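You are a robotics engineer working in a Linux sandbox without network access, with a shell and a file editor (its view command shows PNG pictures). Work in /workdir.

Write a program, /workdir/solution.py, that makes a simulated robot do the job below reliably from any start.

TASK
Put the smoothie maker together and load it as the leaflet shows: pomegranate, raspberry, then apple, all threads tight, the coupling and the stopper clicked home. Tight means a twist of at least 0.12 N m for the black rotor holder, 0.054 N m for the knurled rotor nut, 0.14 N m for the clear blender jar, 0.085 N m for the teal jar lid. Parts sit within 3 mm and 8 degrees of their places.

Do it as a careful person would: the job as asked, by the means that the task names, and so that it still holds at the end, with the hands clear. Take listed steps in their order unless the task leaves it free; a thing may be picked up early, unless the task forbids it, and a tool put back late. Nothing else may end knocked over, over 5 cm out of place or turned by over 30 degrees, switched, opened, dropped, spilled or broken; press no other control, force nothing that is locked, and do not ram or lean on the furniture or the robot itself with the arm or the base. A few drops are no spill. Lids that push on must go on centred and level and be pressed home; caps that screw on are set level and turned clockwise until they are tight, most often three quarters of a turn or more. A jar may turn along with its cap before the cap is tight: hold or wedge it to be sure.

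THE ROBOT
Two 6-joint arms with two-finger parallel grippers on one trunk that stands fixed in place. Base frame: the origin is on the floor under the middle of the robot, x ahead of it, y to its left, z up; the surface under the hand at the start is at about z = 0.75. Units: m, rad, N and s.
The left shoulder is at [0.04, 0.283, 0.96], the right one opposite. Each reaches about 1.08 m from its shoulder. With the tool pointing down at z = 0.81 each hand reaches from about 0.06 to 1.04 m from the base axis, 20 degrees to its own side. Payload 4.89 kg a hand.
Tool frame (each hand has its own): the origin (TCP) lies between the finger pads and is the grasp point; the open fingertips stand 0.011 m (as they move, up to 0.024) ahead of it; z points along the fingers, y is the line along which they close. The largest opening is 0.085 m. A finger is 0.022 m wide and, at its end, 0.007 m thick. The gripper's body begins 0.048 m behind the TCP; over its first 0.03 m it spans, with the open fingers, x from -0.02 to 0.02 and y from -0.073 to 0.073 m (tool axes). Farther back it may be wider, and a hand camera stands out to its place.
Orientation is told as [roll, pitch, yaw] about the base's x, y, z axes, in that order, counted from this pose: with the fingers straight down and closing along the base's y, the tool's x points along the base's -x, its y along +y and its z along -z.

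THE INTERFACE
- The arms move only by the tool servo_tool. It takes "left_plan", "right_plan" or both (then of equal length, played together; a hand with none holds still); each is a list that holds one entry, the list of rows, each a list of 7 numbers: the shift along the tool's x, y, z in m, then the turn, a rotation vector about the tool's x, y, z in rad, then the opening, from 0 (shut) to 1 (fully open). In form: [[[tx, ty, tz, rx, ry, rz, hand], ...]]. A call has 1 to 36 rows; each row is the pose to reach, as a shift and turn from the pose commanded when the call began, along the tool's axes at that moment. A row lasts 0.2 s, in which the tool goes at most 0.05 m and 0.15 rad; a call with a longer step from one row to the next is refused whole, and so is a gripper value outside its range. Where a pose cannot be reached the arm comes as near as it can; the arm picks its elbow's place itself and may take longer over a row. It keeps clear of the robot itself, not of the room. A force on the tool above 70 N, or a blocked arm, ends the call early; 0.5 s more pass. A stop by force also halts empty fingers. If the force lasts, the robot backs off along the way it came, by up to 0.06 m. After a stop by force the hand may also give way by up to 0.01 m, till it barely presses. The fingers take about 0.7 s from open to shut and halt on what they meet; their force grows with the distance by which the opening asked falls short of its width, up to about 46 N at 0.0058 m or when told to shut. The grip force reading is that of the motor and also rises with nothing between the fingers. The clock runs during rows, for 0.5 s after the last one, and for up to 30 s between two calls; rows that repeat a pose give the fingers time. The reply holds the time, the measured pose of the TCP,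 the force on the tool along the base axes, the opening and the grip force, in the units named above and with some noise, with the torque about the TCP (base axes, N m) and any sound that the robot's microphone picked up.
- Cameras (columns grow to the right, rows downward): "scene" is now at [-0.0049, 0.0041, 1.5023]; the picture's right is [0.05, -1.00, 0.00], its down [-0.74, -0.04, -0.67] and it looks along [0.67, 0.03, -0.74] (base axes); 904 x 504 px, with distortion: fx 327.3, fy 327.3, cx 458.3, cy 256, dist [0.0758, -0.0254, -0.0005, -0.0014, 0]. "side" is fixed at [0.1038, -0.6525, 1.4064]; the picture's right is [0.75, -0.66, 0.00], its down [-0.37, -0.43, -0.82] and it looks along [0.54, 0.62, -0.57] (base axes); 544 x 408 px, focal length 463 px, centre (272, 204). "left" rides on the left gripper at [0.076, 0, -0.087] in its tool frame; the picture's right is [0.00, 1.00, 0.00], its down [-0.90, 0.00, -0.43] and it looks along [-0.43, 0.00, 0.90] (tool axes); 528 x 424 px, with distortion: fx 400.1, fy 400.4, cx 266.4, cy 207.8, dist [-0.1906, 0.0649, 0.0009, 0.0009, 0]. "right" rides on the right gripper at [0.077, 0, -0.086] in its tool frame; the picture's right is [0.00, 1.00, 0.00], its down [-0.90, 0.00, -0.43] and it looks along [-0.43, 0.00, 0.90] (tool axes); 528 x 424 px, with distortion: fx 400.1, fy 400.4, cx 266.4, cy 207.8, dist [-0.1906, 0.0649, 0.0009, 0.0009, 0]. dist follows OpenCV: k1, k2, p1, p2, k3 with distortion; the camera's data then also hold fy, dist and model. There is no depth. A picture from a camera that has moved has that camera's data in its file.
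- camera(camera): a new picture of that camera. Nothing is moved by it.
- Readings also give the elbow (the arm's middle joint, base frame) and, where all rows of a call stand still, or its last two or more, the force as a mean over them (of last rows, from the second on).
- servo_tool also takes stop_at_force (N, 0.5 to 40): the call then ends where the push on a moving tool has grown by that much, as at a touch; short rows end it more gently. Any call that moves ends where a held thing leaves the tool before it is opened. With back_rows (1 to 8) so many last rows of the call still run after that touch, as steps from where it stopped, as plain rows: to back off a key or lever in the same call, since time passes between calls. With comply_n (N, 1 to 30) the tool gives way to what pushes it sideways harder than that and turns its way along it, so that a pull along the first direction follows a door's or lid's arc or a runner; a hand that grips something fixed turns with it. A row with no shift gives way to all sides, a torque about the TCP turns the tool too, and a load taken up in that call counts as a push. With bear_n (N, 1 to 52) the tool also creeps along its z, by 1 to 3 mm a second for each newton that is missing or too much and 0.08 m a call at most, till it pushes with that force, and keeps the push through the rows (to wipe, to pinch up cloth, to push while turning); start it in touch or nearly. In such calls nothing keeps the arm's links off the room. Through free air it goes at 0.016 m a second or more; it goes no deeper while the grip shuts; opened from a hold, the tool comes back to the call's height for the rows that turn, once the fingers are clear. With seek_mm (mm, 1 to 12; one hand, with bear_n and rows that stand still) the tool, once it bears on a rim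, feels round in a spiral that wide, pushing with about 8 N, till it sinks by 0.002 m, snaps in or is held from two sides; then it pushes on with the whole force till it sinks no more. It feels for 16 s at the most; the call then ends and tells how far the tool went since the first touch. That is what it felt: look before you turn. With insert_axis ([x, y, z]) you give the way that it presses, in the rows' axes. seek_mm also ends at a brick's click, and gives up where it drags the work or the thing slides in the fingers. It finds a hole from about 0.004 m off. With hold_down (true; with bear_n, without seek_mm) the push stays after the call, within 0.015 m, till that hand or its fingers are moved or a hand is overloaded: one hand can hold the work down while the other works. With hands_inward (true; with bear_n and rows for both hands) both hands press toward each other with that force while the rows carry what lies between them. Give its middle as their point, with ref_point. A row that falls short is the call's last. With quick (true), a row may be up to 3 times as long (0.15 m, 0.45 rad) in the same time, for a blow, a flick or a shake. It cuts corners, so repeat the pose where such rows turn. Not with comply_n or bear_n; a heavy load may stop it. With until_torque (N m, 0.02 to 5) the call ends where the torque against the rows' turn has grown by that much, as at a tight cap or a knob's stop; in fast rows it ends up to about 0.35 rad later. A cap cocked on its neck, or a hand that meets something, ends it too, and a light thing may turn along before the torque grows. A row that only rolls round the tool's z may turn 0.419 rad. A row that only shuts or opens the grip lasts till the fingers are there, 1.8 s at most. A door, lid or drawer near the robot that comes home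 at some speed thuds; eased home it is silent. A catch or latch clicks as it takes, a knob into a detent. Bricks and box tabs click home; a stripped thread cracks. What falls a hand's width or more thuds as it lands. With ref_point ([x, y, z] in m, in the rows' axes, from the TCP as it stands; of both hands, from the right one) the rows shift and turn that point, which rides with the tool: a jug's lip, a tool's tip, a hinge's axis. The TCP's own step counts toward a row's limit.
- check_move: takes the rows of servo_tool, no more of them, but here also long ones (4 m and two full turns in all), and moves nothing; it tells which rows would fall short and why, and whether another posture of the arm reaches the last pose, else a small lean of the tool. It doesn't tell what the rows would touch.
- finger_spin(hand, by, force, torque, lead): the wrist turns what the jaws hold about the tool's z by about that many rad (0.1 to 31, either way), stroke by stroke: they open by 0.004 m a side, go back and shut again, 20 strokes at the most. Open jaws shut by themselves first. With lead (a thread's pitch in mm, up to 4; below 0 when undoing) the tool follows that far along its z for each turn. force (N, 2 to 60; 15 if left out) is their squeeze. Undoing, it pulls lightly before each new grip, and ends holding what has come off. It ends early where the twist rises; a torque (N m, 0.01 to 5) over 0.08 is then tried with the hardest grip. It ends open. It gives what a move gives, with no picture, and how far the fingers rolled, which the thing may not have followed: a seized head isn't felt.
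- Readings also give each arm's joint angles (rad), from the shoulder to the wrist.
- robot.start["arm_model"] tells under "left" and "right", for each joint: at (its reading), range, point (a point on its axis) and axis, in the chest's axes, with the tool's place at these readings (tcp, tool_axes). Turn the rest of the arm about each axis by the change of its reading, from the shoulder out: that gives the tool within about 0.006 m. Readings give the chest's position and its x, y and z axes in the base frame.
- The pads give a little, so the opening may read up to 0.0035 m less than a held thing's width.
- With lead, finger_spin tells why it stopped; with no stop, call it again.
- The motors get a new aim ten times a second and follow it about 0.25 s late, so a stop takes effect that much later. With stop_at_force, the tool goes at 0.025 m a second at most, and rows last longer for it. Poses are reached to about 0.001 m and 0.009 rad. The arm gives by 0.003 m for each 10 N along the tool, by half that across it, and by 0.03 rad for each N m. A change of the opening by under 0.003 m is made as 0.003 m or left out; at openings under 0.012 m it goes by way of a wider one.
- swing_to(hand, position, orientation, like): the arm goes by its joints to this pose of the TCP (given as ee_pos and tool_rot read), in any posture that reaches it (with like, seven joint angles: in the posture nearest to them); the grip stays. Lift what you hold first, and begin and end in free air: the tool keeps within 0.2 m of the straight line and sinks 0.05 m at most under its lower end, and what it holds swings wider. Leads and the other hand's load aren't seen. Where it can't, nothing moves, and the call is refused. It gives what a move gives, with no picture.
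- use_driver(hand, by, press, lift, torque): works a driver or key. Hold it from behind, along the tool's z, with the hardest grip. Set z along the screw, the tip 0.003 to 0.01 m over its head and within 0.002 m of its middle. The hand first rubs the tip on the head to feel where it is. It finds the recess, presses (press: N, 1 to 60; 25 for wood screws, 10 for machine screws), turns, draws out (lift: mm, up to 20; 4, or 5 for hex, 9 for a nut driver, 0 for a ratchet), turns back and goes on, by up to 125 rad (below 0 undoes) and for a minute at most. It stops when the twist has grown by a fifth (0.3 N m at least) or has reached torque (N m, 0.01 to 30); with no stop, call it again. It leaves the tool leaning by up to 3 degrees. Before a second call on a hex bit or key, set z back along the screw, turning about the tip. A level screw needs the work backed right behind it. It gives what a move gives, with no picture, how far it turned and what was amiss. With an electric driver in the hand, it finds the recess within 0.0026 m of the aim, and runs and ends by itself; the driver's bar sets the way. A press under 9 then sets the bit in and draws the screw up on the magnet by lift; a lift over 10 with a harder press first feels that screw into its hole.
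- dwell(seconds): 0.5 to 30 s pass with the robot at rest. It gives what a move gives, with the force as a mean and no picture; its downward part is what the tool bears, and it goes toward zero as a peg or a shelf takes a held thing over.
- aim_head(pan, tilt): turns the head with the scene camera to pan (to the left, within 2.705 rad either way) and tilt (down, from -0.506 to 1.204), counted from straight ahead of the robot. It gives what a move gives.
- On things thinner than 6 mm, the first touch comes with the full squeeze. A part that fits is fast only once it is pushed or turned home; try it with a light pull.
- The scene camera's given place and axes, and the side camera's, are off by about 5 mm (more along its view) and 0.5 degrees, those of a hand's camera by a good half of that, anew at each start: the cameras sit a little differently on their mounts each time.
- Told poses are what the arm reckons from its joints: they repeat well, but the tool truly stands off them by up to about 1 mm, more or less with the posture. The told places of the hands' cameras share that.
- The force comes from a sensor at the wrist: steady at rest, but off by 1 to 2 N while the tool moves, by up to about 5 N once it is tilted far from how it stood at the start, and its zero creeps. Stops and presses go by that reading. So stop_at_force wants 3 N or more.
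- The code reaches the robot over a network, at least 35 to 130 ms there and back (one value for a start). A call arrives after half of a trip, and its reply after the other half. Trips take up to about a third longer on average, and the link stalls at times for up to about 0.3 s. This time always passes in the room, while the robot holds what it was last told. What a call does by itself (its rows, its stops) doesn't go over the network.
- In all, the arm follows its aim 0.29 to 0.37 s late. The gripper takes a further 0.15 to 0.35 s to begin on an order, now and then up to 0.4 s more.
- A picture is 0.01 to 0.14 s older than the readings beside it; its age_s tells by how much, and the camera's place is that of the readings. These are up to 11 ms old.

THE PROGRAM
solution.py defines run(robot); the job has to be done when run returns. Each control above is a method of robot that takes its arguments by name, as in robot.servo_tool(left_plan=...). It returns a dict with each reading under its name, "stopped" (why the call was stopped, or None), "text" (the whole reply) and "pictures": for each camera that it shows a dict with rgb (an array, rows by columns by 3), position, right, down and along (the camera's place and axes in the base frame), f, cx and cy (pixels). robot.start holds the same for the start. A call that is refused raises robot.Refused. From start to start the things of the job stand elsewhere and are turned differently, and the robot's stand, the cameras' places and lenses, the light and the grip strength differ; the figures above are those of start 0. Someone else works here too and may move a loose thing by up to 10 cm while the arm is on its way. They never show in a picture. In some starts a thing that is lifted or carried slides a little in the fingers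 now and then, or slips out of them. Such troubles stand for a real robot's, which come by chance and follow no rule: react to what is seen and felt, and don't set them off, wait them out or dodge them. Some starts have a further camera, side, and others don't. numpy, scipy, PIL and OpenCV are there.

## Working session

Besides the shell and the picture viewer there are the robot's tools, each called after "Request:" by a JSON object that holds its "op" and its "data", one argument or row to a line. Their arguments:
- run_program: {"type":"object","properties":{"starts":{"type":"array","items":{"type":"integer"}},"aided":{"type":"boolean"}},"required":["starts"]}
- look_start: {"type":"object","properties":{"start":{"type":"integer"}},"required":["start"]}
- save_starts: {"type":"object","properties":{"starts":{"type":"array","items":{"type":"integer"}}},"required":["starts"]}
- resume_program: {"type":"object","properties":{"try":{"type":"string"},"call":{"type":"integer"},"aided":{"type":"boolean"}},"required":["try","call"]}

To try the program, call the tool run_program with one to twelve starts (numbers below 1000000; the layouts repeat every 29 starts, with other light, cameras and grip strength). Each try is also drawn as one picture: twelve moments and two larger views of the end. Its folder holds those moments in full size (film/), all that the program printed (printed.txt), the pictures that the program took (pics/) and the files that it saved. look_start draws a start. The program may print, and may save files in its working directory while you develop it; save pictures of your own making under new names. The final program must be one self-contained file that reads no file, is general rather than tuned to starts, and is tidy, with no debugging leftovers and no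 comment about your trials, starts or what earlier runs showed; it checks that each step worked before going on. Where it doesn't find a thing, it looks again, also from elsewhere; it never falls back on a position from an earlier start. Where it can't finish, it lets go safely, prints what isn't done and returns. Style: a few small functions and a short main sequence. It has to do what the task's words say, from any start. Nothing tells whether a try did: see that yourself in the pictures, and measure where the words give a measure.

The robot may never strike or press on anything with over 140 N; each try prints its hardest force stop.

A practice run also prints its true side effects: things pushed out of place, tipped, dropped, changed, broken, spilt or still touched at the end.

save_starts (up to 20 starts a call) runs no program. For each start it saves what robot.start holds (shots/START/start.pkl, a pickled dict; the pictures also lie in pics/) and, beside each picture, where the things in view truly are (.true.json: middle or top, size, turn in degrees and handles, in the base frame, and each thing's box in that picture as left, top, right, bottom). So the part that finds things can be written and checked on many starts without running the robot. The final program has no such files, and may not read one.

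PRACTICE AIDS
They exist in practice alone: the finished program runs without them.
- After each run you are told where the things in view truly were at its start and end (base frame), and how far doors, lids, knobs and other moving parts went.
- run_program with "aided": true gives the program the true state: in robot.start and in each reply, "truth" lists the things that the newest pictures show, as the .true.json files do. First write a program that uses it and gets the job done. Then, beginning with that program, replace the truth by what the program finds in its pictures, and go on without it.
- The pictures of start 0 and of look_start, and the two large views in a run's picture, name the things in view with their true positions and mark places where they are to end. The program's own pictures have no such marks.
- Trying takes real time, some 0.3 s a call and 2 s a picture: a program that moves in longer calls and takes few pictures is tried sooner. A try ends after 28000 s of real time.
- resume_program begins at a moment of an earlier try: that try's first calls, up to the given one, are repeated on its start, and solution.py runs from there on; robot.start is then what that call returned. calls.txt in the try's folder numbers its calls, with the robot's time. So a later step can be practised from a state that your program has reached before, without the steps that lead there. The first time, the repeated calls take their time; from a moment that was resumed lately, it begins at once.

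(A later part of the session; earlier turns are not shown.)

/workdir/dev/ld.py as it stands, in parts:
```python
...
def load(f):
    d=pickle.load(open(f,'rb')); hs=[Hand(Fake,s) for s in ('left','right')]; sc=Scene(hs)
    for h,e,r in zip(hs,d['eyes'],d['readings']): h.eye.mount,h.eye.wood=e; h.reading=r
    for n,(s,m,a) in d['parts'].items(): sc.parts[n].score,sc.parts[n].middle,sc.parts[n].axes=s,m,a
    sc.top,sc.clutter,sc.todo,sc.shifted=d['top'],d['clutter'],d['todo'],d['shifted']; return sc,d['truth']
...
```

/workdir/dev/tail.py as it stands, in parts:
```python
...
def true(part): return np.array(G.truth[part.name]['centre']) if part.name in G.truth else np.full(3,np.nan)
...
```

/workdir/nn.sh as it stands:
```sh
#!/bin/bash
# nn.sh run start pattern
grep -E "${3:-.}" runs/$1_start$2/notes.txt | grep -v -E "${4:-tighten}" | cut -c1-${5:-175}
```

```bash
cd /workdir && cat dev/see.py
```

```text
from kin import *
#---
# Middle and half-width of each colour as (brightness, redness, yellowness), relative to the table's wood.
COLOURS = {
    "wood": ((-0.1, 0.0, 0.0), (1.0, 0.05, 0.13)),
    "timber": ((-0.2, 0.0, 0.08), (1.1, 0.06, 0.2)),
    "neutral": ((0.1, 0.0, -0.25), (0.9, 0.12, 0.12)),
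    "white": ((0.4, 0.0, -0.24), (0.55, 0.12, 0.11)),
    "steel": ((-0.4, 0.0, -0.27), (0.6, 0.1, 0.12)),
    "black": ((-1.3, 0.0, -0.29), (0.85, 0.15, 0.17)),
    "glass": ((0.0, -0.1, -0.13), (0.8, 0.07, 0.14)),
    "orange": ((-0.4, 0.13, 0.65), (1.0, 0.3, 0.36)),
    "teal": ((-0.3, -0.8, -0.23), (1.2, 0.55, 0.25)),
    "pink": ((-0.4, 1.15, -0.52), (0.7, 0.65, 0.3)),
    "red": ((-1.1, 0.95, -0.33), (0.65, 0.6, 0.25)),
    "cream": ((0.1, -0.1, 0.03), (0.7, 0.06, 0.2)),
}
# Radius and height of the round edges by which a fitted part shows where the machine's axis is.
RIMS = {"holder": [(0.008, 0.038), (0.025, 0.038), (0.0294, 0.025)], "ring": [(0.0294, 0.005), (0.025, 0.0135), (0.008, 0.0135)],
        "jar": [(0.0294, 0.122), (0.0255, 0.122)], "lid": [(0.0295, 0.021), (0.0095, 0.021)]}


def drum(radius, low, high):
    angle = np.arange(32) * np.pi / 16
    return np.array([(radius * np.cos(a), radius * np.sin(a), z) for a in angle for z in (low, high)])


def block(x, y, low, high):
    return np.array(list(itertools.product((-x, x), (-y, y), (low, high))))


def housing():
    corners = drum(0.026, 0.0, 0.064)
    return corners + np.sign(corners.round(6)) * [1, 1, 0] * (0.029 - 0.09 * corners[:, 2:])


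class Part:
    """A thing on the table: convex pieces of known colour, and where its middle is and how it lies."""

    def __init__(self, name, pieces, top=None, turns=1, floors=(0.0,), apart=False):
        corners = np.vstack([points for _, points in pieces])
        self.name, self.turns, self.floors, self.apart = name, turns, floors, apart
        self.radius, self.height = corners[:, 1].max(), corners[:, 2].max()
        self.pieces, self.top = ([(colour, points - UP * self.height / 2) for colour, points in p] for p in (pieces, top or pieces))
        self.score, self.middle, self.axes = 0.0, None, np.eye(3)

    def solids(self):
        return [points @ self.axes.T + self.middle for colour, points in self.pieces if colour]

    def moved(self, middle, axes):
        twin = copy.copy(self)
        twin.middle, twin.axes = middle, axes
        return twin

    def heading(self):
        x, y, _ = self.axes[:, 2 if self.lies() else 0]
        return np.arctan2(y, x)

    def corners(self):
        return np.vstack([points for _, points in self.pieces])

    def lies(self):
        return self.axes[2, 2] < 0.7

    def foot(self):
        return self.middle[2] - (self.radius if self.lies() else self.height / 2)

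    def rests(self, lying):
        """The attitudes and the heights of the middle in which it can come to rest."""
        if lying:
            return [turn(UP * k * np.pi / 12) @ turn([0, np.pi / 2, 0]) for k in range(24)], [TABLE + self.radius]
        return [turn(UP * k * np.pi / 12) for k in range(self.turns)], [TABLE + floor + self.height / 2 for floor in self.floors]


def kit():
    puck, plate = drum(0.023, 0, 0.026), (0.0, 0.007)
    return {part.name: part for part in [
        Part("base", [("neutral", housing()), ("neutral", drum(0.035, 0.06, 0.076))], turns=6),
        Part("coupling", [("orange", drum(0.0102, 0, 0.014))]),
        Part("holder", [("black", drum(0.0294, 0, 0.025)), ("black", drum(0.024, 0, 0.038)), ("black", drum(0.002, 0, 0.055))]),
        Part("ring", [("pink", drum(0.0294, 0, 0.005)), (None, drum(0.0228, 0.003, 0.003))], floors=(0.016, 0.0)),
        Part("rotor", [("steel", drum(0.0065, 0, 0.01)), ("steel", block(0.02, 0.002, 0.003, 0.007)),
                       ("steel", block(0.002, 0.02, 0.003, 0.007))], turns=6, floors=(0.016, 0.0), apart=True),
        Part("nut", [("steel", drum(0.0104, 0, 0.012))], apart=True),
        Part("jar", [("teal", drum(0.0294, 0, 0.014)), ("glass", drum(0.0285, 0.014, 0.122))],
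             top=[("white", drum(0.0294, 0.118, 0.122)), (None, drum(0.0255, 0.121, 0.121))]),
        Part("pomegranate", [("red", puck)], floors=plate),
        Part("raspberry", [("pink", puck)], floors=plate),
        Part("apple", [("cream", puck)], floors=plate),
        Part("lid", [("teal", drum(0.0255, 0, 0.007)), ("teal", drum(0.0295, 0.007, 0.021))]),
        Part("stopper", [("white", drum(0.0095, 0, 0.007)), ("white", drum(0.0125, 0.007, 0.018))], apart=True),
        Part("plate", [("white", block(0.12, 0.0425, 0, 0.007))], turns=12),
        Part("board", [("timber", block(0.088, 0.04, 0, 0.007))]),
    ]}


class Eye:
    """What is learnt about a hand's camera: how it sits on its mount, and how the table looks in it."""

    def __init__(self):
        self.mount, self.wood = np.zeros(6), np.zeros(3)

    def balance(self, views):
        tones = np.vstack([view.tones[::4, ::4].reshape(-1, 3) for view in views])
        self.wood = np.median(tones[(np.abs(tones - [5.0, 0.0, 0.32]) < [1.0, 0.15, 0.2]).all(1)], axis=0)


class View:
    def __init__(self, picture, eye):
        self.eye, self.lens = eye, picture
        self.position = np.array(picture["position"])
        self.axes = np.array([picture["right"], picture["down"], picture["along"]])
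        r, g, b = cv2.split(np.log(cv2.GaussianBlur(picture["rgb"].astype(np.float32), (0, 0), 0.8) + 8))
        self.tones = np.dstack([(r + g + b) / 3, r - g - 0.6 * (g - b), g - b])

    def project(self, points):
        q = (points - self.position) @ self.axes.T @ turn(self.eye.mount[3:]) - self.eye.mount[:3]
        xy = np.clip(q[..., :2] / np.maximum(q[..., 2:], 1e-3), -1.2, 1.2)
        k1, k2, p1, p2 = self.lens["dist"][:4]
        r2 = (xy ** 2).sum(-1, keepdims=True)
        xy = xy * (1 + k1 * r2 + k2 * r2 ** 2 + 2 * xy @ [[p2], [p1]]) + r2 * [p2, p1]
        return xy * [self.lens["f"], self.lens["fy"]] + [self.lens["cx"], self.lens["cy"]]

    def shows(self, pixels, margin=0):
        """Whether these pixels lie in the picture and clear of the open fingers."""
        rows, columns = self.tones.shape[:2]
        aside = np.abs(pixels[..., 0] - columns / 2) + margin
        low = pixels[..., 1] + margin
        return (aside < columns / 2) & (pixels[..., 1] > margin) & (low < np.where(aside < 125, rows, 270))

    def likeness(self, colour, window=np.s_[:]):
        middle, width = np.float32(COLOURS[colour])
        off = (((self.tones[window] - np.float32(self.eye.wood) - middle) / width) ** 2).sum(-1)
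        return 1 / (1 + off ** 3)

    def grain(self):
        """The run of the edges at each pixel, whichever of their sides is the brighter."""
        x, y = (cv2.Sobel(self.tones, -1, *order) for order in ((1, 0), (0, 1)))
        return np.dstack([(x * x - y * y).sum(-1), (2 * x * y).sum(-1)]) / ((x * x + y * y).sum(-1, keepdims=True) + 0.06)

    def drift(self, later, pixels):
        """By how many pixels the edges round these pixels have shifted in a later picture."""
        mask = np.zeros(self.tones.shape[:2], np.float32)
        for pixel in np.int32(pixels).tolist():
            cv2.circle(mask, pixel, 7, 1, -1)
        score = cv2.matchTemplate(later.grain(), (self.grain() * mask[..., None])[40:-40, 40:-40], cv2.TM_CCORR)
        return np.linalg.norm(np.subtract(np.unravel_index(score.argmax(), score.shape), 40))

    def stencils(self, pieces, centre):
        """The outline of the pieces per colour, about their centre: positive inside, negative just outside."""
        pieces = [(colour, self.project(points + centre) - self.project(centre)) for colour, points in pieces]
        band = int(1.6 / np.linalg.norm(centre - self.position)) + 2
        half = int(min(max(np.abs(outline).max() for _, outline in pieces), 250)) + band + 2
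        masks = {colour: np.zeros((2 * half + 1,) * 2, np.uint8) for colour, _ in pieces if colour}
        for colour, outline in pieces:
            fill(masks[colour or pieces[0][0]], outline + half, 255 if colour else 0)
        for colour, mask in masks.items():
            inside = np.float32(mask) / 255
            around = grow(inside, band) - inside
            yield colour, cv2.GaussianBlur(inside / max(inside.sum(), 1) - around / max(around.sum(), 1), (0, 0), 1.2)

    def agreement(self, part, spots, axes, typical):
        """How well the picture shows the part with its middle at each spot, and whether it could show it."""
        facing = axes[:, 2] @ unit(self.position - typical) > 0.7
        pieces = [(colour, points @ axes.T) for colour, points in (part.top if facing else part.pieces)]
        rise = UP * pieces[0][1][:, 2].mean()
        pixels = self.project(spots + rise)
        seen = self.shows(pixels, min(250 * part.radius / np.linalg.norm(typical - self.position), 30))
        if not seen.any():
            return np.zeros(seen.shape), seen
        stencils = list(self.stencils([(colour, points - rise) for colour, points in pieces], typical + rise))
        half = len(stencils[0][1]) // 2 + 2
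        left, top, right, bottom = np.int32([*np.maximum(pixels[seen].min(0) - half, 0), *pixels[seen].max(0) + half])
        window = np.s_[top:bottom, left:right]
        score = np.mean([cv2.filter2D(self.likeness(colour, window), -1, stencil) for colour, stencil in stencils], 0)
        if part.apart and typical[2] < TABLE + 0.025:
            score = np.sqrt(score.clip(0) * cv2.filter2D(self.likeness("timber", window), -1, -stencils[0][1]).clip(0))
        return sample(score, pixels - [left, top]) * seen, seen


def fill(image, points, value):
    smooth = cv2.LINE_AA if image.dtype == np.uint8 else cv2.LINE_8
    return cv2.fillConvexPoly(image, cv2.convexHull(np.int32(np.round(points * 16))), value, smooth, 4)


def grow(image, radius, how=cv2.MORPH_DILATE):
    return cv2.morphologyEx(image, how, cv2.getStructuringElement(cv2.MORPH_ELLIPSE, (2 * radius + 1,) * 2))


def sample(image, pixels):
    return ndimage.map_coordinates(image, [pixels[..., 1], pixels[..., 0]], order=1)


def lattice(middle, reach, step):
    x, y = (np.arange(-r, r + step / 2, step) for r in np.broadcast_to(reach, 2))
    return middle + np.stack(np.meshgrid(x, y, 0.0, indexing="ij"), -1)[:, :, 0]


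def evidence(part, views, spots, axes, typical=None):
    """The mean agreement of the views that could show the part; what few of many views cover counts less."""
    scores, seen = zip(*(view.agreement(part, spots, axes, np.append(view.position[:2], spots[0, 0, 2]) if typical is None else typical)
                         for view in views))
    return np.sum(scores, 0) / (np.sum(seen, 0) + (0.4 if len(views) > 4 else 1e-6))


def best(found):
    return max(found, key=lambda option: option[0])


def fit(part, views, guess, attitudes, reach=0.012):
    """The best score, middle and axes of the part near a guess."""
    spots = lattice(guess, reach, reach / 40)
    scores = [evidence(part, views, spots, axes, guess) for axes in attitudes]
    return best((score.max(), spots.reshape(-1, 3)[score.argmax()], axes) for score, axes in zip(scores, attitudes))


def refine(part, views, guess, axes):
    """As fit, and with the turn about the vertical found to a degree or two where that matters."""
    score, guess, axes = fit(part, views, guess, [axes])
    for step in (0.09, 0.03) if part.turns > 1 or axes[2, 2] < 0.7 else ():
        score, guess, axes = fit(part, views, guess, [turn(UP * k * step) @ axes for k in (-1, 0, 1)], 0.008)
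    return score, guess, axes


def trace(part, view, guess):
    """The middle near a guess at which the part's round edges lie best on the edges in the picture."""
    spots, outward, score = lattice(guess, 0.01, 0.0004).reshape(-1, 1, 3), drum(1, 0, 0)[::2], 0
    for radius, z in RIMS[part.name]:
        circles = (spots + outward * (radius + gap) + UP * (z - part.height / 2) for gap in (-0.0005, 0.0005))
        inner, outer = (cv2.remap(view.tones, np.float32(view.project(circle)), None, cv2.INTER_LINEAR) for circle in circles)
        score += np.tanh(np.linalg.norm(outer - inner, axis=-1) / 0.25).mean(-1)
    note("trace", part.name, "%.2f" % (score.max() / len(RIMS[part.name])), mm(spots[score.argmax(), 0] - guess), err(part, spots[score.argmax(), 0]))  #dev
    return spots[score.argmax(), 0]


def search(part, views, lying, taken=(), around=None):
    """The best score, middle and axes of the part around a place, or anywhere on the table, away from the things taken."""
    attitudes, heights = part.rests(lying)
    found = []
    for z in heights if around is None else around[2:]:
        spots = lattice(np.array([0.75, 0.0, z]), (0.45, 0.55), 0.004) if around is None else lattice(around, 0.12, 0.003)
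        score = np.max([evidence(part, views, spots, axes) for axes in attitudes[::2]], 0)
        for other in taken:
            score[np.linalg.norm((spots - other.middle)[..., :2], axis=-1) < other.radius + 0.008] = 0
        peaks = np.flatnonzero(score == ndimage.maximum_filter(score, 13))
        found += [fit(part, views, guess, attitudes) for guess in spots.reshape(-1, 3)[peaks[np.argsort(-score.flat[peaks])[:3]]]]
    return refine(part, views, *best(found)[1:])


def calibrate(eyes, sightings):
    """Finds how the cameras sit on their mounts from (part, views) pairs: all views must put a part in one place."""
    marks = []
    for k, (part, views) in enumerate(sightings):
        for view in views:
            score, middle, _ = fit(part, [view], part.middle, [part.axes], 0.016)
            marks += [(k, view, view.project(middle))] * int(score > 0.35)
    places = np.array([part.middle for part, _ in sightings])
    loose = np.array([[0.05, 0.05, 0.004 if len(part.floors) > 1 else 0.0003] for part, _ in sightings])
    spread = np.concatenate([np.tile(np.repeat([0.003, 0.006], 3), len(eyes)), loose.ravel()])

    def misses(x):
        values = x * spread
        for eye, mount in zip(eyes, values[:6 * len(eyes)].reshape(-1, 6)):
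            eye.mount = mount
        shifted = places + values[6 * len(eyes):].reshape(-1, 3)
        return np.concatenate([x] + [(view.project(shifted[k]) - pixel) / 0.7 for k, view, pixel in marks])

    misses(optimize.least_squares(misses, np.zeros(len(spread)), loss="soft_l1").x)
```

```bash
cd /workdir && cat dev/kin.py; ls runs | tail -30; nproc
```

```text
import collections
import copy
import itertools

import cv2
import numpy as np
from scipy import ndimage, optimize
from scipy.spatial.transform import Rotation

UP = np.array([0.0, 0.0, 1.0])
TABLE = 0.75
DOWN = np.diag([-1.0, 1.0, -1.0])
EYE = np.array([0.076, 0.0, -0.087])
GAZE = np.array([-0.30, 0.0, 0.954])


def unit(v):
    return v / np.linalg.norm(v)


def turn(rotvec):
    return Rotation.from_rotvec(rotvec).as_matrix()


def swing(a, b):
    """The shortest rotation that takes direction a to direction b."""
    normal = np.cross(a, b)
    return turn(normal * np.arctan2(np.linalg.norm(normal), a @ b) / max(np.linalg.norm(normal), 1e-9))


def upright(yaw):
    return turn(UP * yaw) @ DOWN


class Arm:
    def __init__(self, robot, side):
        self.robot, self.side, self.reading = robot, side, robot.start
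        self.sign = 1 if side == "left" else -1
        self.shoulder = np.array([0.06, 0.42 * self.sign, 0.96])
        self.opening = 0.085

    def read(self, name):
        return np.array(self.reading[f"{self.side}_{name}"])

    def pose(self):
        return self.read("ee_pos"), Rotation.from_euler("xyz", self.read("tool_rot")).as_matrix() @ DOWN

    def posture(self, p, R):
        """Shoulder pan, wrist pitch, wrist yaw and wrist roll; and the corners of the arm from the flange to the forearm."""
        wrist = p - 0.242 * R[:, 2]
        x, y, _ = wrist - self.shoulder
        pan = np.arctan2(y, x) + np.arcsin(0.134 * self.sign / max(np.hypot(x, y), 0.14))
        ahead, across = np.array([[np.cos(pan), np.sin(pan), 0], [-np.sin(pan), np.cos(pan), 0]])
        pitch = np.arctan2(R[:, 2] @ ahead, -R[2, 2])
        link = np.cos(pitch) * ahead + np.sin(pitch) * UP
        angles = np.array([pan, pitch, np.arcsin(R[:, 2] @ across), np.arctan2(-R[:, 1] @ link, -R[:, 0] @ link)])
        return angles, np.array([p - 0.17 * R[:, 2], wrist, wrist - 0.1 * link, wrist - 0.1 * link + 0.134 * self.sign * across])

    def roll(self, p, R):
        return self.posture(p, R)[0][3]

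    def reaches(self, p, R):
        angles, corners = self.posture(p, R)
        return 0.33 < np.linalg.norm(corners[3] - self.shoulder) < 0.808 and all(np.abs(angles[1:]) < [1.2, 1.0, 2.95])

    def links(self, p, R):
        corners = self.posture(p, R)[1]
        return np.vstack([np.linspace(corners[:3], corners[1:], 3).reshape(-1, 3), np.linspace(corners[3], self.shoulder, 9)[1:4]])

    @staticmethod
    def attitude(angles):
        pan, pitch, yaw, roll = angles
        return Rotation.from_euler("ZYX", [pan, -pitch, yaw]).as_matrix() @ upright(roll)

    def between(self, start, goal, step=0.04):
        """Poses along a straight line, with the wrist turning the way that its joints allow."""
        a, b = self.posture(*start)[0], self.posture(*goal)[0]
        n = int(max(np.linalg.norm(goal[0] - start[0]) / step, np.abs(b - a).sum() / 0.13)) + 1
        return [(start[0] + (goal[0] - start[0]) * k, self.attitude(a + (b - a) * k)) for k in np.arange(1, n + 1) / n]

    def rows(self, rows, **options):
        plan = [[float(x) for x in (*row, self.opening / 0.085)] for row in rows]
        self.reading = self.robot.servo_tool(**{f"{self.side}_plan": [plan]}, **options)
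        return self.reading["stopped"]

    def rest_torque(self):
        self.rows([np.zeros(6)] * 3)
        return self.read("wrist_torque")[2]

    def follow(self, poses, **options):
        for i in range(0, len(poses), 30):
            p0, R0 = self.pose()
            rows = [(*R0.T @ (p - p0), *Rotation.from_matrix(R0.T @ R).as_rotvec()) for p, R in poses[i:i + 30]]
            if self.rows(rows, **options):
                return self.reading["stopped"]

    def line(self, p, R=None, step=0.04, **options):
        start = self.pose()
        return self.follow(self.between(start, (p, start[1] if R is None else R), step), **options)

    def grip(self, opening):
        if self.opening != min(opening, 0.085):
            self.opening = min(opening, 0.085)
            self.rows([np.zeros(6)])


def gazes(eye, target):
    """Tool poses that put the hand's camera at eye with the target clear of the fingers."""
    for yaw in np.arange(0, 6.28, 0.26):
        R = swing(-UP, unit(target - eye)) @ upright(yaw) @ swing(GAZE, UP)
        yield eye - R @ EYE, R
044_start0
044_start10
044_start3
044_start7
045_start0
045_start1
045_start10
045_start12
045_start3
045_start6
045_start7
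045_start9
046_start3
047_start3
048_start3
049_start3
050_start3
051_start3
052_start3
053_start3
054_start1
054_start10
054_start12
054_start14
054_start2
054_start23
054_start24
054_start28
054_start4
054_start6
2
```

View /workdir/start0/pics/000_scene.png

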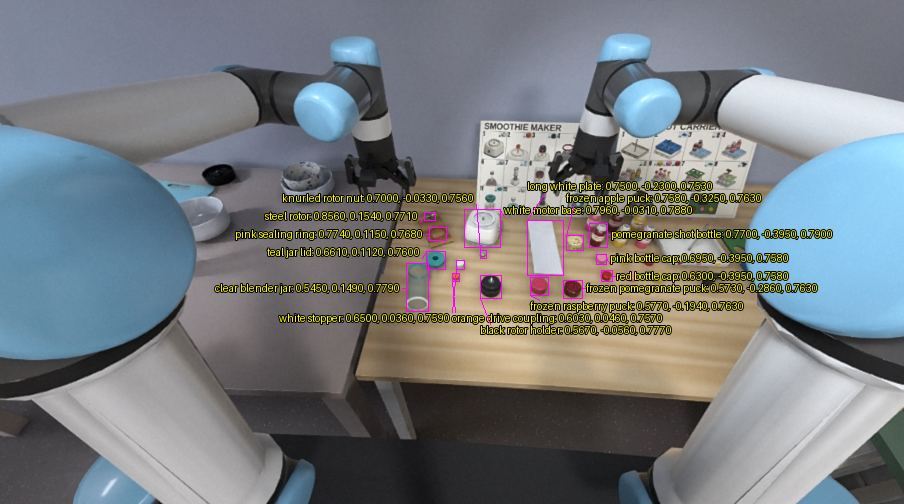

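```bash
cd /workdir && for s in 1 2 4 6 10 12 14 23 24 28; do echo "== $s"; ./nn.sh 054 $s 'TROUBLE|MOVED|drawn|weight|sought|thud|left the tool' xxx 200; done
```

```text
== 1
[76 t186 p25] weight [-3.5,-0.1,-3.8]
[80 t192 p25] drawn [-12.8,-6.6,0.0] [0.8169,-0.0301,0.788]
== 2
[76 t185 p25] weight [-3.6,-3.9,-4.2]
[80 t190 p25] drawn [-17.4,-8.6,0.0] [0.8286,-0.0406,0.788]
[202 t434 p46] MOVED coupling [-21.0,-16.0,0.0] tilt 0 last seen 201 at [0.563, -0.009, 0.757]
[203 t436 p47] MOVED coupling [-19.0,-14.0,0.0] tilt 0 last seen 202 at [0.544, -0.023, 0.757]
[204 t436 p47] MOVED coupling [-27.0,-20.0,0.0] tilt 0 last seen 203 at [0.517, -0.043, 0.757]
[1093 t1884 p167] TROUBLE the parts can't be laid out ['work', 'mount', 'fetch', 'make_room']
[1628 t2667 p275] TROUBLE the parts can't be laid out ['work', 'mount', 'fetch', 'make_room']
== 4
[80 t189 p25] weight [-2.7,0.2,-4.0]
[84 t194 p25] drawn [-19.4,9.1,0.0] [0.8382,0.0538,0.788]
[505 t767 p105] TROUBLE the parts can't be laid out ['work', 'work0', 'make_room']
[560 t867 p124] weight [-2.5,2.8,-2.4]
[564 t872 p124] drawn [-16.6,7.8,0.0] [0.8341,0.056,0.788]
[694 t1094 p149] TROUBLE the coupling has slid in the fingers ['work', 'mount', 'set_on']
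[756 t1207 p169] weight [-4.4,3.2,-1.6]
[760 t1212 p169] drawn [-12.3,5.8,0.0] [0.8267,0.059,0.788]
[1171 t1920 p208] TROUBLE the raspberry is not in the grip ['work', 'mount', 'fetch', 'take']
[1215 t1995 p224] sought raspberry 0.63 False [0.5348,-0.0983,0.763] e[-0.2,1.7,0.0] 0
== 6
[621 t1159 p82] >> ['heard: thud']
[641 t1189 p86] >> ['heard: thud', 'stopped in row 7 (right hand): the held thing left the tool; the commanded pose is now the measured one']
[641 t1189 p86] TROUBLE the right hand was stopped: stopped in row 7 (right hand): the held thing left the tool; the commanded pose is now the measured one ['work', 'mount', 'set_on', 'aim', 'travel',
[685 t1262 p102] sought raspberry 0.71 False [0.653,-0.1359,0.763] e[0.0,2.1,0.0] 180
[733 t1346 p113] TROUBLE the apple has slid in the fingers ['work', 'mount', 'set_on']
== 10
[671 t1313 p88] MOVED lid [-49.0,-10.0,0.0] tilt 0 last seen 670 at [0.631, 0.007, 0.76]
[672 t1315 p89] MOVED lid [-8.0,-2.0,0.0] tilt 0 last seen 671 at [0.623, 0.005, 0.76]
[673 t1315 p89] MOVED lid [-25.0,-5.0,0.0] tilt 0 last seen 672 at [0.598, 0.0, 0.76]
[677 t1323 p90] TROUBLE the lid is not where it was ['work', 'mount', 'fetch', 'close_in', 'locate']
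[718 t1394 p106] sought lid 0.62 False [0.5994,0.0005,0.7605] e[1.4,0.5,0.5] 0
== 12
[348 t665 p60] >> ['heard: thud', 'stopped in row 5 (right hand): the held thing left the tool; the commanded pose is now the measured one']
[348 t665 p60] TROUBLE the right hand was stopped: stopped in row 5 (right hand): the held thing left the tool; the commanded pose is now the measured one ['work', 'mount', 'set_on', 'aim', 'travel', 
[392 t739 p76] sought rotor 0.31 False [0.6224,0.0244,0.755] e[-0.6,-0.6,0.0] 180
[648 t1274 p97] >> ['heard: thud']
== 14
== 23
[76 t174 p25] weight [-4.2,-0.8,-3.0]
[80 t180 p25] drawn [-12.4,-7.0,0.0] [0.7984,-0.0028,0.788]
== 24
[76 t180 p25] weight [-1.9,-2.3,-2.3]
[80 t187 p25] drawn [-19.9,-10.7,0.0] [0.8046,-0.0175,0.788]
== 28
[76 t183 p25] weight [-7.2,-1.3,-2.5]
[80 t188 p25] drawn [-31.7,-14.9,0.0] [0.8512,-0.0485,0.788]
[500 t787 p105] TROUBLE the parts can't be laid out ['work', 'work0', 'make_room']
[553 t887 p124] weight [-3.9,-0.6,-5.3]
[557 t892 p124] drawn [-29.5,-13.8,0.0] [0.8464,-0.0506,0.788]
[977 t1485 p204] TROUBLE the parts can't be laid out ['work', 'work0', 'make_room']
[1029 t1583 p223] weight [-5.6,-1.0,-0.3]
[1033 t1589 p223] drawn [-23.9,-11.2,0.0] [0.8214,-0.0629,0.788]
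[1572 t2594 p281] >> ['heard: thud']
```

```bash
cd /workdir && for s in 1 2 4 6 10 12 14 23 24 28; do echo "== $s"; ./nn.sh 054 $s 'probe (coupling|stopper)|snap|tight' xxx 150; done
```

```text
== 1
[241 t474 p52] >> ['heard: snap']
[241 t474 p52] probe coupling 0.0062 0.0002 [-11.6,-4.5,44.9] ['heard: snap']
[279 t537 p57]   tight [0.1567,0.1567,0.1867,0.1767,0.2067] -0.430 0.850 [-0.3,-0.4,4.5]
[497 t971 p73]   tight [0.0733,0.0933,0.0633,0.0933] -0.570 0.891 [-0.7,-0.8,5.9]
[568 t1116 p78]   tight [0.0967,0.1767,0.1967,0.2167] 2.470 0.963 [-0.7,-3.6,5.5]
[742 t1381 p101]   tight [0.0633,0.0433,0.0833,0.0733,0.0933,0.1033,0.1033,0.0933,0.1233,0.1233,0.1233,0.1233,0.1233,0.1633] -0.270 0.988 [-3.8,-0.8,5
[796 t1460 p106] >> ['heard: snap']
[796 t1460 p106] probe stopper 0.0014 -0.0003 [0.4,2.0,41.5] ['heard: snap']
== 2
[231 t478 p52] >> ['the right tool went since the first touch: [-0.0015, -0.0003, -0.0082]', 'heard: snap', 'stopped in row 4 (right hand): it sank an
[243 t496 p52] probe coupling 0.0012 0.0007 [-10.8,-4.1,44.8] 
[284 t559 p57]   tight [0.1733,0.1633,0.1933,0.1933] -0.400 0.851 [-0.6,-0.5,5.8]
[557 t1090 p76]   tight [0.0733,0.1133,0.1033] -0.500 0.892 [-0.6,-0.4,5.5]
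[626 t1217 p81]   tight [0.1933,0.2133,0.5833] 2.460 0.962 [0.1,0.5,5.2]
[1723 t2845 p296]   tight [0.0767,0.0867,0.1067,0.0967,0.1067,0.1167,0.1367,0.1367] -0.250 0.989 [0.8,-0.9,7.1]
[1770 t2918 p301] >> ['heard: snap']
[1770 t2918 p301] probe stopper 0.0010 -0.0004 [-2.2,-0.4,41.2] ['heard: snap']
== 4
[799 t1268 p174] >> ['heard: snap']
[799 t1268 p174] probe coupling 0.0068 0.0011 [-12.7,6.6,43.9] ['heard: snap']
[841 t1328 p179]   tight [0.13,0.15,0.16,0.18,0.19,0.2] -0.400 0.850 [-0.1,0.1,5.1]
[1054 t1728 p195]   tight [0.09,0.08,0.09] -0.540 0.892 [0.4,0.2,6.3]
[1116 t1836 p200]   tight [0.0833,0.1733,0.2133,0.2333] -2.160 0.962 [-2.2,-2.9,6.2]
[1337 t2195 p241]   tight [0.0733,0.0733,0.1033,0.0933,0.1033,0.1133,0.1133,0.1233,0.1233,0.1333] -0.170 0.988 [3.4,-0.1,5.0]
[1390 t2276 p246] >> ['heard: snap']
[1390 t2276 p246] probe stopper 0.0017 0.0003 [-2.1,0.4,42.5] ['heard: snap']
== 6
[239 t464 p51] >> ['heard: snap']
[239 t464 p51] probe coupling 0.0068 0.0022 [-11.5,4.1,44.2] ['heard: snap']
[249 t476 p51] probe coupling 0.0023 0.0019 [-11.6,4.0,44.2] 
[292 t544 p56]   tight [0.1367,0.1467,0.1667,0.1567,0.1967,0.1967] -1.500 0.850 [-1.5,0.7,5.5]
[510 t966 p72]   tight [0.07,0.09,0.08] -0.480 0.890 [-1.2,-1.0,6.2]
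[575 t1088 p77]   tight [0.06,0.16,0.19,0.2,0.19] -2.120 0.961 [-0.6,-0.2,4.9]
[862 t1570 p141]   tight [0.0667,0.0867,0.1167,0.1167,0.1367,0.1267] -0.270 0.988 [-0.5,0.2,5.9]
[916 t1645 p146] >> ['heard: snap']
[916 t1645 p146] probe stopper 0.0025 0.0010 [-2.2,1.7,42.6] ['heard: snap']
== 10
[202 t443 p43] >> ['heard: snap']
[202 t443 p43] probe coupling 0.0063 -0.0002 [-14.7,9.1,43.9] ['heard: snap']
[249 t530 p48]   tight [0.1433,0.1433,0.1633,0.1733,0.1833,0.1933] -0.400 0.849 [-0.4,-0.6,5.1]
[478 t986 p64]   tight [0.04,0.05,0.05,0.06,0.07,0.05,0.07,0.07,0.08,0.1] -0.620 0.890 [-1.1,0.1,6.3]
[547 t1111 p69]   tight [0.19,0.2,0.19] 2.520 0.962 [-0.1,-0.5,6.0]
[773 t1519 p111]   tight [0.06,0.06,0.06,0.08,0.09,0.09,0.1,0.1,0.1,0.11,0.12,0.13,0.13] -0.240 0.990 [4.5,2.2,4.9]
[823 t1599 p116] >> ['heard: snap']
[823 t1599 p116] probe stopper 0.0015 -0.0003 [-5.7,-3.1,41.0] ['heard: snap']
== 12
[219 t463 p47] >> ['heard: snap']
[219 t463 p47] probe coupling 0.0060 0.0004 [-12.9,-4.2,44.5] ['heard: snap']
[260 t526 p52]   tight [0.1367,0.1467,0.1567,0.1867,0.1867,0.1967] -0.400 0.850 [-1.3,-0.5,5.5]
[539 t1088 p87]   tight [0.06,0.07,0.08,0.1] -0.600 0.889 [-1.3,-0.4,5.9]
[610 t1217 p92]   tight [0.2233,0.4233] 2.350 0.963 [-0.7,-1.3,5.4]
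[767 t1469 p115]   tight [0.1033,0.1133,0.1233,0.1233,0.1433] -0.250 0.989 [-0.7,-0.2,6.1]
[817 t1543 p120] >> ['heard: snap']
[817 t1543 p120] probe stopper 0.0017 -0.0002 [-3.8,-2.0,41.5] ['heard: snap']
== 14
[260 t508 p55] >> ['heard: snap']
[260 t508 p55] probe coupling 0.0051 0.0006 [-10.2,-2.1,44.4] ['heard: snap']
[304 t581 p60]   tight [0.1633,0.1633,0.1533,0.1733,0.2033,0.2233] -0.400 0.849 [-0.2,0.1,4.7]
[536 t1029 p76]   tight [0.07,0.07,0.07,0.08,0.08,0.07,0.08,0.08,0.08,0.07,0.12] -0.650 0.890 [-0.5,0.2,5.9]
[600 t1140 p81]   tight [0.0467,0.1167,0.2167,0.1967,0.2067] -2.110 0.962 [0.4,0.2,4.1]
[767 t1419 p104]   tight [0.0633,0.0733,0.0733,0.0933,0.0833,0.1133,0.1033,0.1233,0.1233,0.1433] -0.170 0.989 [2.9,-0.5,6.2]
[822 t1500 p109] >> ['heard: snap']
[822 t1500 p109] probe stopper 0.0016 0.0000 [-5.3,-3.8,42.6] ['heard: snap']
== 23
[218 t462 p46] >> ['heard: snap']
[218 t462 p46] probe coupling 0.0069 0.0011 [-10.6,6.0,44.2] ['heard: snap']
[258 t518 p51]   tight [0.1833,0.1933,0.1733] -0.350 0.849 [-1.3,-1.2,4.7]
[532 t1005 p70]   tight [0.0733,0.0433,0.0833,0.0933,0.0933] -0.500 0.889 [-2.5,-0.3,5.7]
[595 t1123 p75]   tight [0.21,0.22,0.32] 2.390 0.964 [-0.1,2.4,5.4]
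[774 t1394 p98]   tight [0.0833,0.0933,0.1033,0.0833,0.1033,0.0933,0.1033,0.1233,0.1233,0.1433] -0.170 0.989 [-2.5,-0.7,7.1]
[823 t1463 p103] >> ['heard: snap']
[823 t1463 p103] probe stopper 0.0021 0.0004 [1.5,-1.5,41.5] ['heard: snap']
== 24
[254 t485 p54] >> ['heard: snap']
[254 t485 p54] probe coupling 0.0059 0.0012 [-10.2,-3.8,44.9] ['heard: snap']
[296 t550 p59]   tight [0.14,0.15,0.15,0.16,0.18,0.2,0.2] -0.890 0.849 [-0.7,-0.4,5.7]
[546 t1036 p80]   tight [0.0567,0.0667,0.0567,0.0767,0.0767,0.0767,0.0767,0.0867,0.0867] -0.630 0.891 [-0.5,-0.3,6.0]
[605 t1145 p85]   tight [0.07,0.14,0.2,0.21,0.5] -2.150 0.962 [-0.2,-0.4,5.9]
[768 t1400 p108]   tight [0.06,0.07,0.08,0.09,0.09,0.1,0.09,0.1,0.11,0.12,0.12,0.12,0.15] -0.240 0.989 [-4.1,-1.4,5.9]
[820 t1486 p113] >> ['heard: snap']
[820 t1486 p113] probe stopper 0.0022 0.0004 [-0.5,-0.7,41.5] ['heard: snap']
== 28
[1200 t1896 p250] >> ['heard: snap']
[1200 t1896 p250] probe coupling 0.0053 0.0006 [-13.1,-5.0,45.1] ['heard: snap']
[1244 t1962 p255]   tight [0.14,0.14,0.15,0.17,0.18,0.19,0.21] -0.730 0.843 [-0.1,-0.8,4.6]
[1468 t2412 p271]   tight [0.0567,0.0567,0.0467,0.0667,0.0667,0.0667,0.0667,0.0767,0.0967] -0.510 0.891 [-0.6,-0.2,5.7]
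[1537 t2539 p276]   tight [0.09,0.21,0.37] 2.510 0.962 [0.6,-0.3,5.9]
[1687 t2799 p299]   tight [0.1333,0.1333,0.1433] -0.230 0.988 [0.9,0.0,6.5]
[1743 t2903 p304] >> ['heard: snap']
[1743 t2903 p304] probe stopper 0.0015 -0.0002 [-1.6,-1.1,42.2] ['heard: snap']
```

```bash
cd /workdir && sed -n '76,84p' runs/054_start4/log.txt | cut -c1-260; echo; sed -n '1026,1033p' runs/054_start28/log.txt | cut -c1-260; python3 - <<'E'
import json,glob
d=json.load(open(sorted(glob.glob('shots/0/pics/*.true.json'))[0]))
for t in (d if isinstance(d,list) else d.get('things',d)): print(t)
E
```

```text
76 servo_  t181.9 n1 g85 L [0.8411,0.0521,0.8797] [0.0,0.001,1.307] F[0.6,0.2,-0.1] T[-0.05,0.09,0.0] w0.0853 
77 servo_ stop_at_force=6 t186.0 n17 g85 L [0.8412,0.052,0.8288] [0.0,0.001,1.307] F[0.6,0.0,0.4] T[-0.01,0.08,0.01] w0.0853 
78 servo_  t188.2 n1 g0 L [0.8402,0.0522,0.8319] [0.002,0.0,1.312] F[-9.1,2.8,7.7] T[0.01,-0.08,0.05] w0.0731 
79 camera camera=left 
80 servo_  t189.1 n1 g0 L [0.8402,0.0522,0.8319] [0.002,0.0,1.312] F[-2.7,0.2,-4.0] T[-0.05,-0.08,0.07] w0.0731 
81 servo_ stop_at_force=8 t190.3 n8 g0 L [0.8384,0.0538,0.8319] [0.004,0.002,1.311] F[-5.3,2.2,-1.9] T[-0.06,-0.02,-0.03] w0.0731 ["stopped in row 3 (left hand): the force on the tool changed by as much as was asked; the commanded pose now lies on the row's li
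82 servo_ stop_at_force=4 t191.6 n3 g0 L [0.8382,0.0538,0.8318] [0.0,0.0,1.311] F[-5.5,0.9,-0.5] T[-0.06,-0.07,0.0] w0.0731 ["stopped in row 3 (left hand): the force on the tool changed by as much as was asked; the commanded pose now lies on the row's line, as
83 servo_  t193.1 n1 g84 L [0.8393,0.0527,0.8318] [0.0,0.0,1.311] F[-0.1,0.6,0.1] T[-0.11,-0.02,0.0] w0.085 
84 servo_  t194.3 n3 g84 L [0.8382,0.0539,0.8822] [0.0,0.0,1.311] F[0.3,0.2,-0.3] T[-0.05,0.03,0.0] w0.085 

1026 servo_ stop_at_force=6 t1579.8 n17 g85 R [0.8454,-0.0513,0.8292] [0.002,-0.002,1.738] F[-0.4,0.1,0.8] T[-0.02,-0.06,0.02] w0.0852 
1027 servo_  t1582.1 n1 g0 R [0.8444,-0.0515,0.8311] [0.0,0.002,1.738] F[-9.8,-2.2,5.3] T[0.01,-0.27,0.0] w0.074 
1028 camera camera=right 
1029 servo_  t1583.2 n1 g0 R [0.8445,-0.0515,0.8313] [0.006,0.002,1.738] F[-5.6,-1.0,-0.3] T[0.01,-0.13,-0.01] w0.074 
1030 servo_ stop_at_force=8 t1585.8 n9 g0 R [0.8219,-0.0625,0.8311] [0.002,0.0,1.736] F[2.6,0.3,-1.8] T[0.06,0.17,0.03] w0.074 
1031 servo_ stop_at_force=4 t1586.7 n3 g0 R [0.8214,-0.0629,0.831] [0.002,0.002,1.736] F[-6.1,-1.3,1.0] T[0.0,-0.26,-0.02] w0.074 ["stopped in row 1 (right hand): the force on the tool changed by as much as was asked; the commanded pose now lies on the row's l
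1032 servo_  t1588.0 n1 g85 R [0.8224,-0.0629,0.8309] [0.0,0.002,1.736] F[-0.4,-0.1,0.4] T[0.01,-0.07,-0.01] w0.0852 
1033 servo_  t1589.4 n3 g85 R [0.8203,-0.0619,0.8815] [0.0,0.002,1.736] F[-0.4,-0.3,0.4] T[0.05,-0.07,-0.01] w0.0852 
{'name': 'white motor base', 'centre': [0.796, -0.031, 0.788], 'size': [0.11, 0.11, 0.076], 'yaw': -14.0, 'tilt': 0, 'foot_top_z': [0.75, 0.826], 'box': [6, 234, 117, 343]}
{'name': 'pink sealing ring', 'centre': [0.774, 0.115, 0.768], 'size': [0.059, 0.059, 0.005], 'yaw': -65.0, 'tilt': 0, 'foot_top_z': [0.766, 0.771], 'box': [157, 247, 210, 293]}
{'name': 'steel rotor', 'centre': [0.856, 0.154, 0.771], 'size': [0.04, 0.04, 0.01], 'yaw': -65.0, 'tilt': 0, 'foot_top_z': [0.766, 0.776], 'box': [207, 316, 237, 340]}
{'name': 'frozen pomegranate puck', 'centre': [0.573, -0.286, 0.763], 'size': [0.046, 0.046, 0.026], 'yaw': -83.0, 'tilt': 0, 'foot_top_z': [0.75, 0.776]}
{'name': 'frozen raspberry puck', 'centre': [0.577, -0.194, 0.763], 'size': [0.046, 0.046, 0.026], 'yaw': 115.0, 'tilt': 0, 'foot_top_z': [0.75, 0.776]}
{'name': 'frozen apple puck', 'centre': [0.758, -0.325, 0.763], 'size': [0.046, 0.046, 0.026], 'yaw': -37.0, 'tilt': 0, 'foot_top_z': [0.75, 0.776]}
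{'name': 'orange drive coupling', 'centre': [0.603, 0.046, 0.757], 'size': [0.021, 0.021, 0.014], 'yaw': 169.0, 'tilt': 0, 'foot_top_z': [0.75, 0.764], 'box': [90, 105, 116, 129]}
{'name': 'black rotor holder', 'centre': [0.567, -0.056, 0.777], 'size': [0.059, 0.059, 0.055], 'yaw': -66.0, 'tilt': 0, 'foot_top_z': [0.75, 0.805], 'box': [-10, 52, 36, 119]}
{'name': 'knurled rotor nut', 'centre': [0.7, -0.033, 0.756], 'size': [0.021, 0.021, 0.012], 'yaw': 110.0, 'tilt': 0, 'foot_top_z': [0.75, 0.762], 'box': [39, 195, 61, 217]}
{'name': 'clear blender jar', 'centre': [0.545, 0.149, 0.779], 'size': [0.059, 0.059, 0.122], 'yaw': -173.0, 'tilt': 90, 'foot_top_z': [0.75, 0.809], 'box': [145, -23, 244, 132]}
{'name': 'teal jar lid', 'centre': [0.661, 0.112, 0.76], 'size': [0.059, 0.059, 0.021], 'yaw': 171.0, 'tilt': 0, 'foot_top_z': [0.75, 0.771], 'box': [141, 144, 202, 203]}
{'name': 'white stopper', 'centre': [0.65, 0.036, 0.759], 'size': [0.025, 0.025, 0.018], 'yaw': -17.0, 'tilt': 0, 'foot_top_z': [0.75, 0.768], 'box': [84, 150, 112, 177]}
{'name': 'long white plate', 'centre': [0.75, -0.23, 0.753], 'size': [0.085, 0.24, 0.007], 'yaw': -90.0, 'tilt': 0, 'foot_top_z': [0.75, 0.757]}
{'name': 'red bottle cap', 'centre': [0.63, -0.395, 0.758], 'size': [0.028, 0.028, 0.016], 'yaw': -90.0, 'tilt': 0, 'foot_top_z': [0.75, 0.766]}
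{'name': 'pink bottle cap', 'centre': [0.695, -0.395, 0.758], 'size': [0.028, 0.028, 0.016], 'yaw': -90.0, 'tilt': 0, 'foot_top_z': [0.75, 0.766]}
{'name': 'pomegranate shot bottle', 'centre': [0.77, -0.395, 0.79], 'size': [0.036, 0.036, 0.08], 'yaw': -90.0, 'tilt': 0, 'foot_top_z': [0.75, 0.83]}
```

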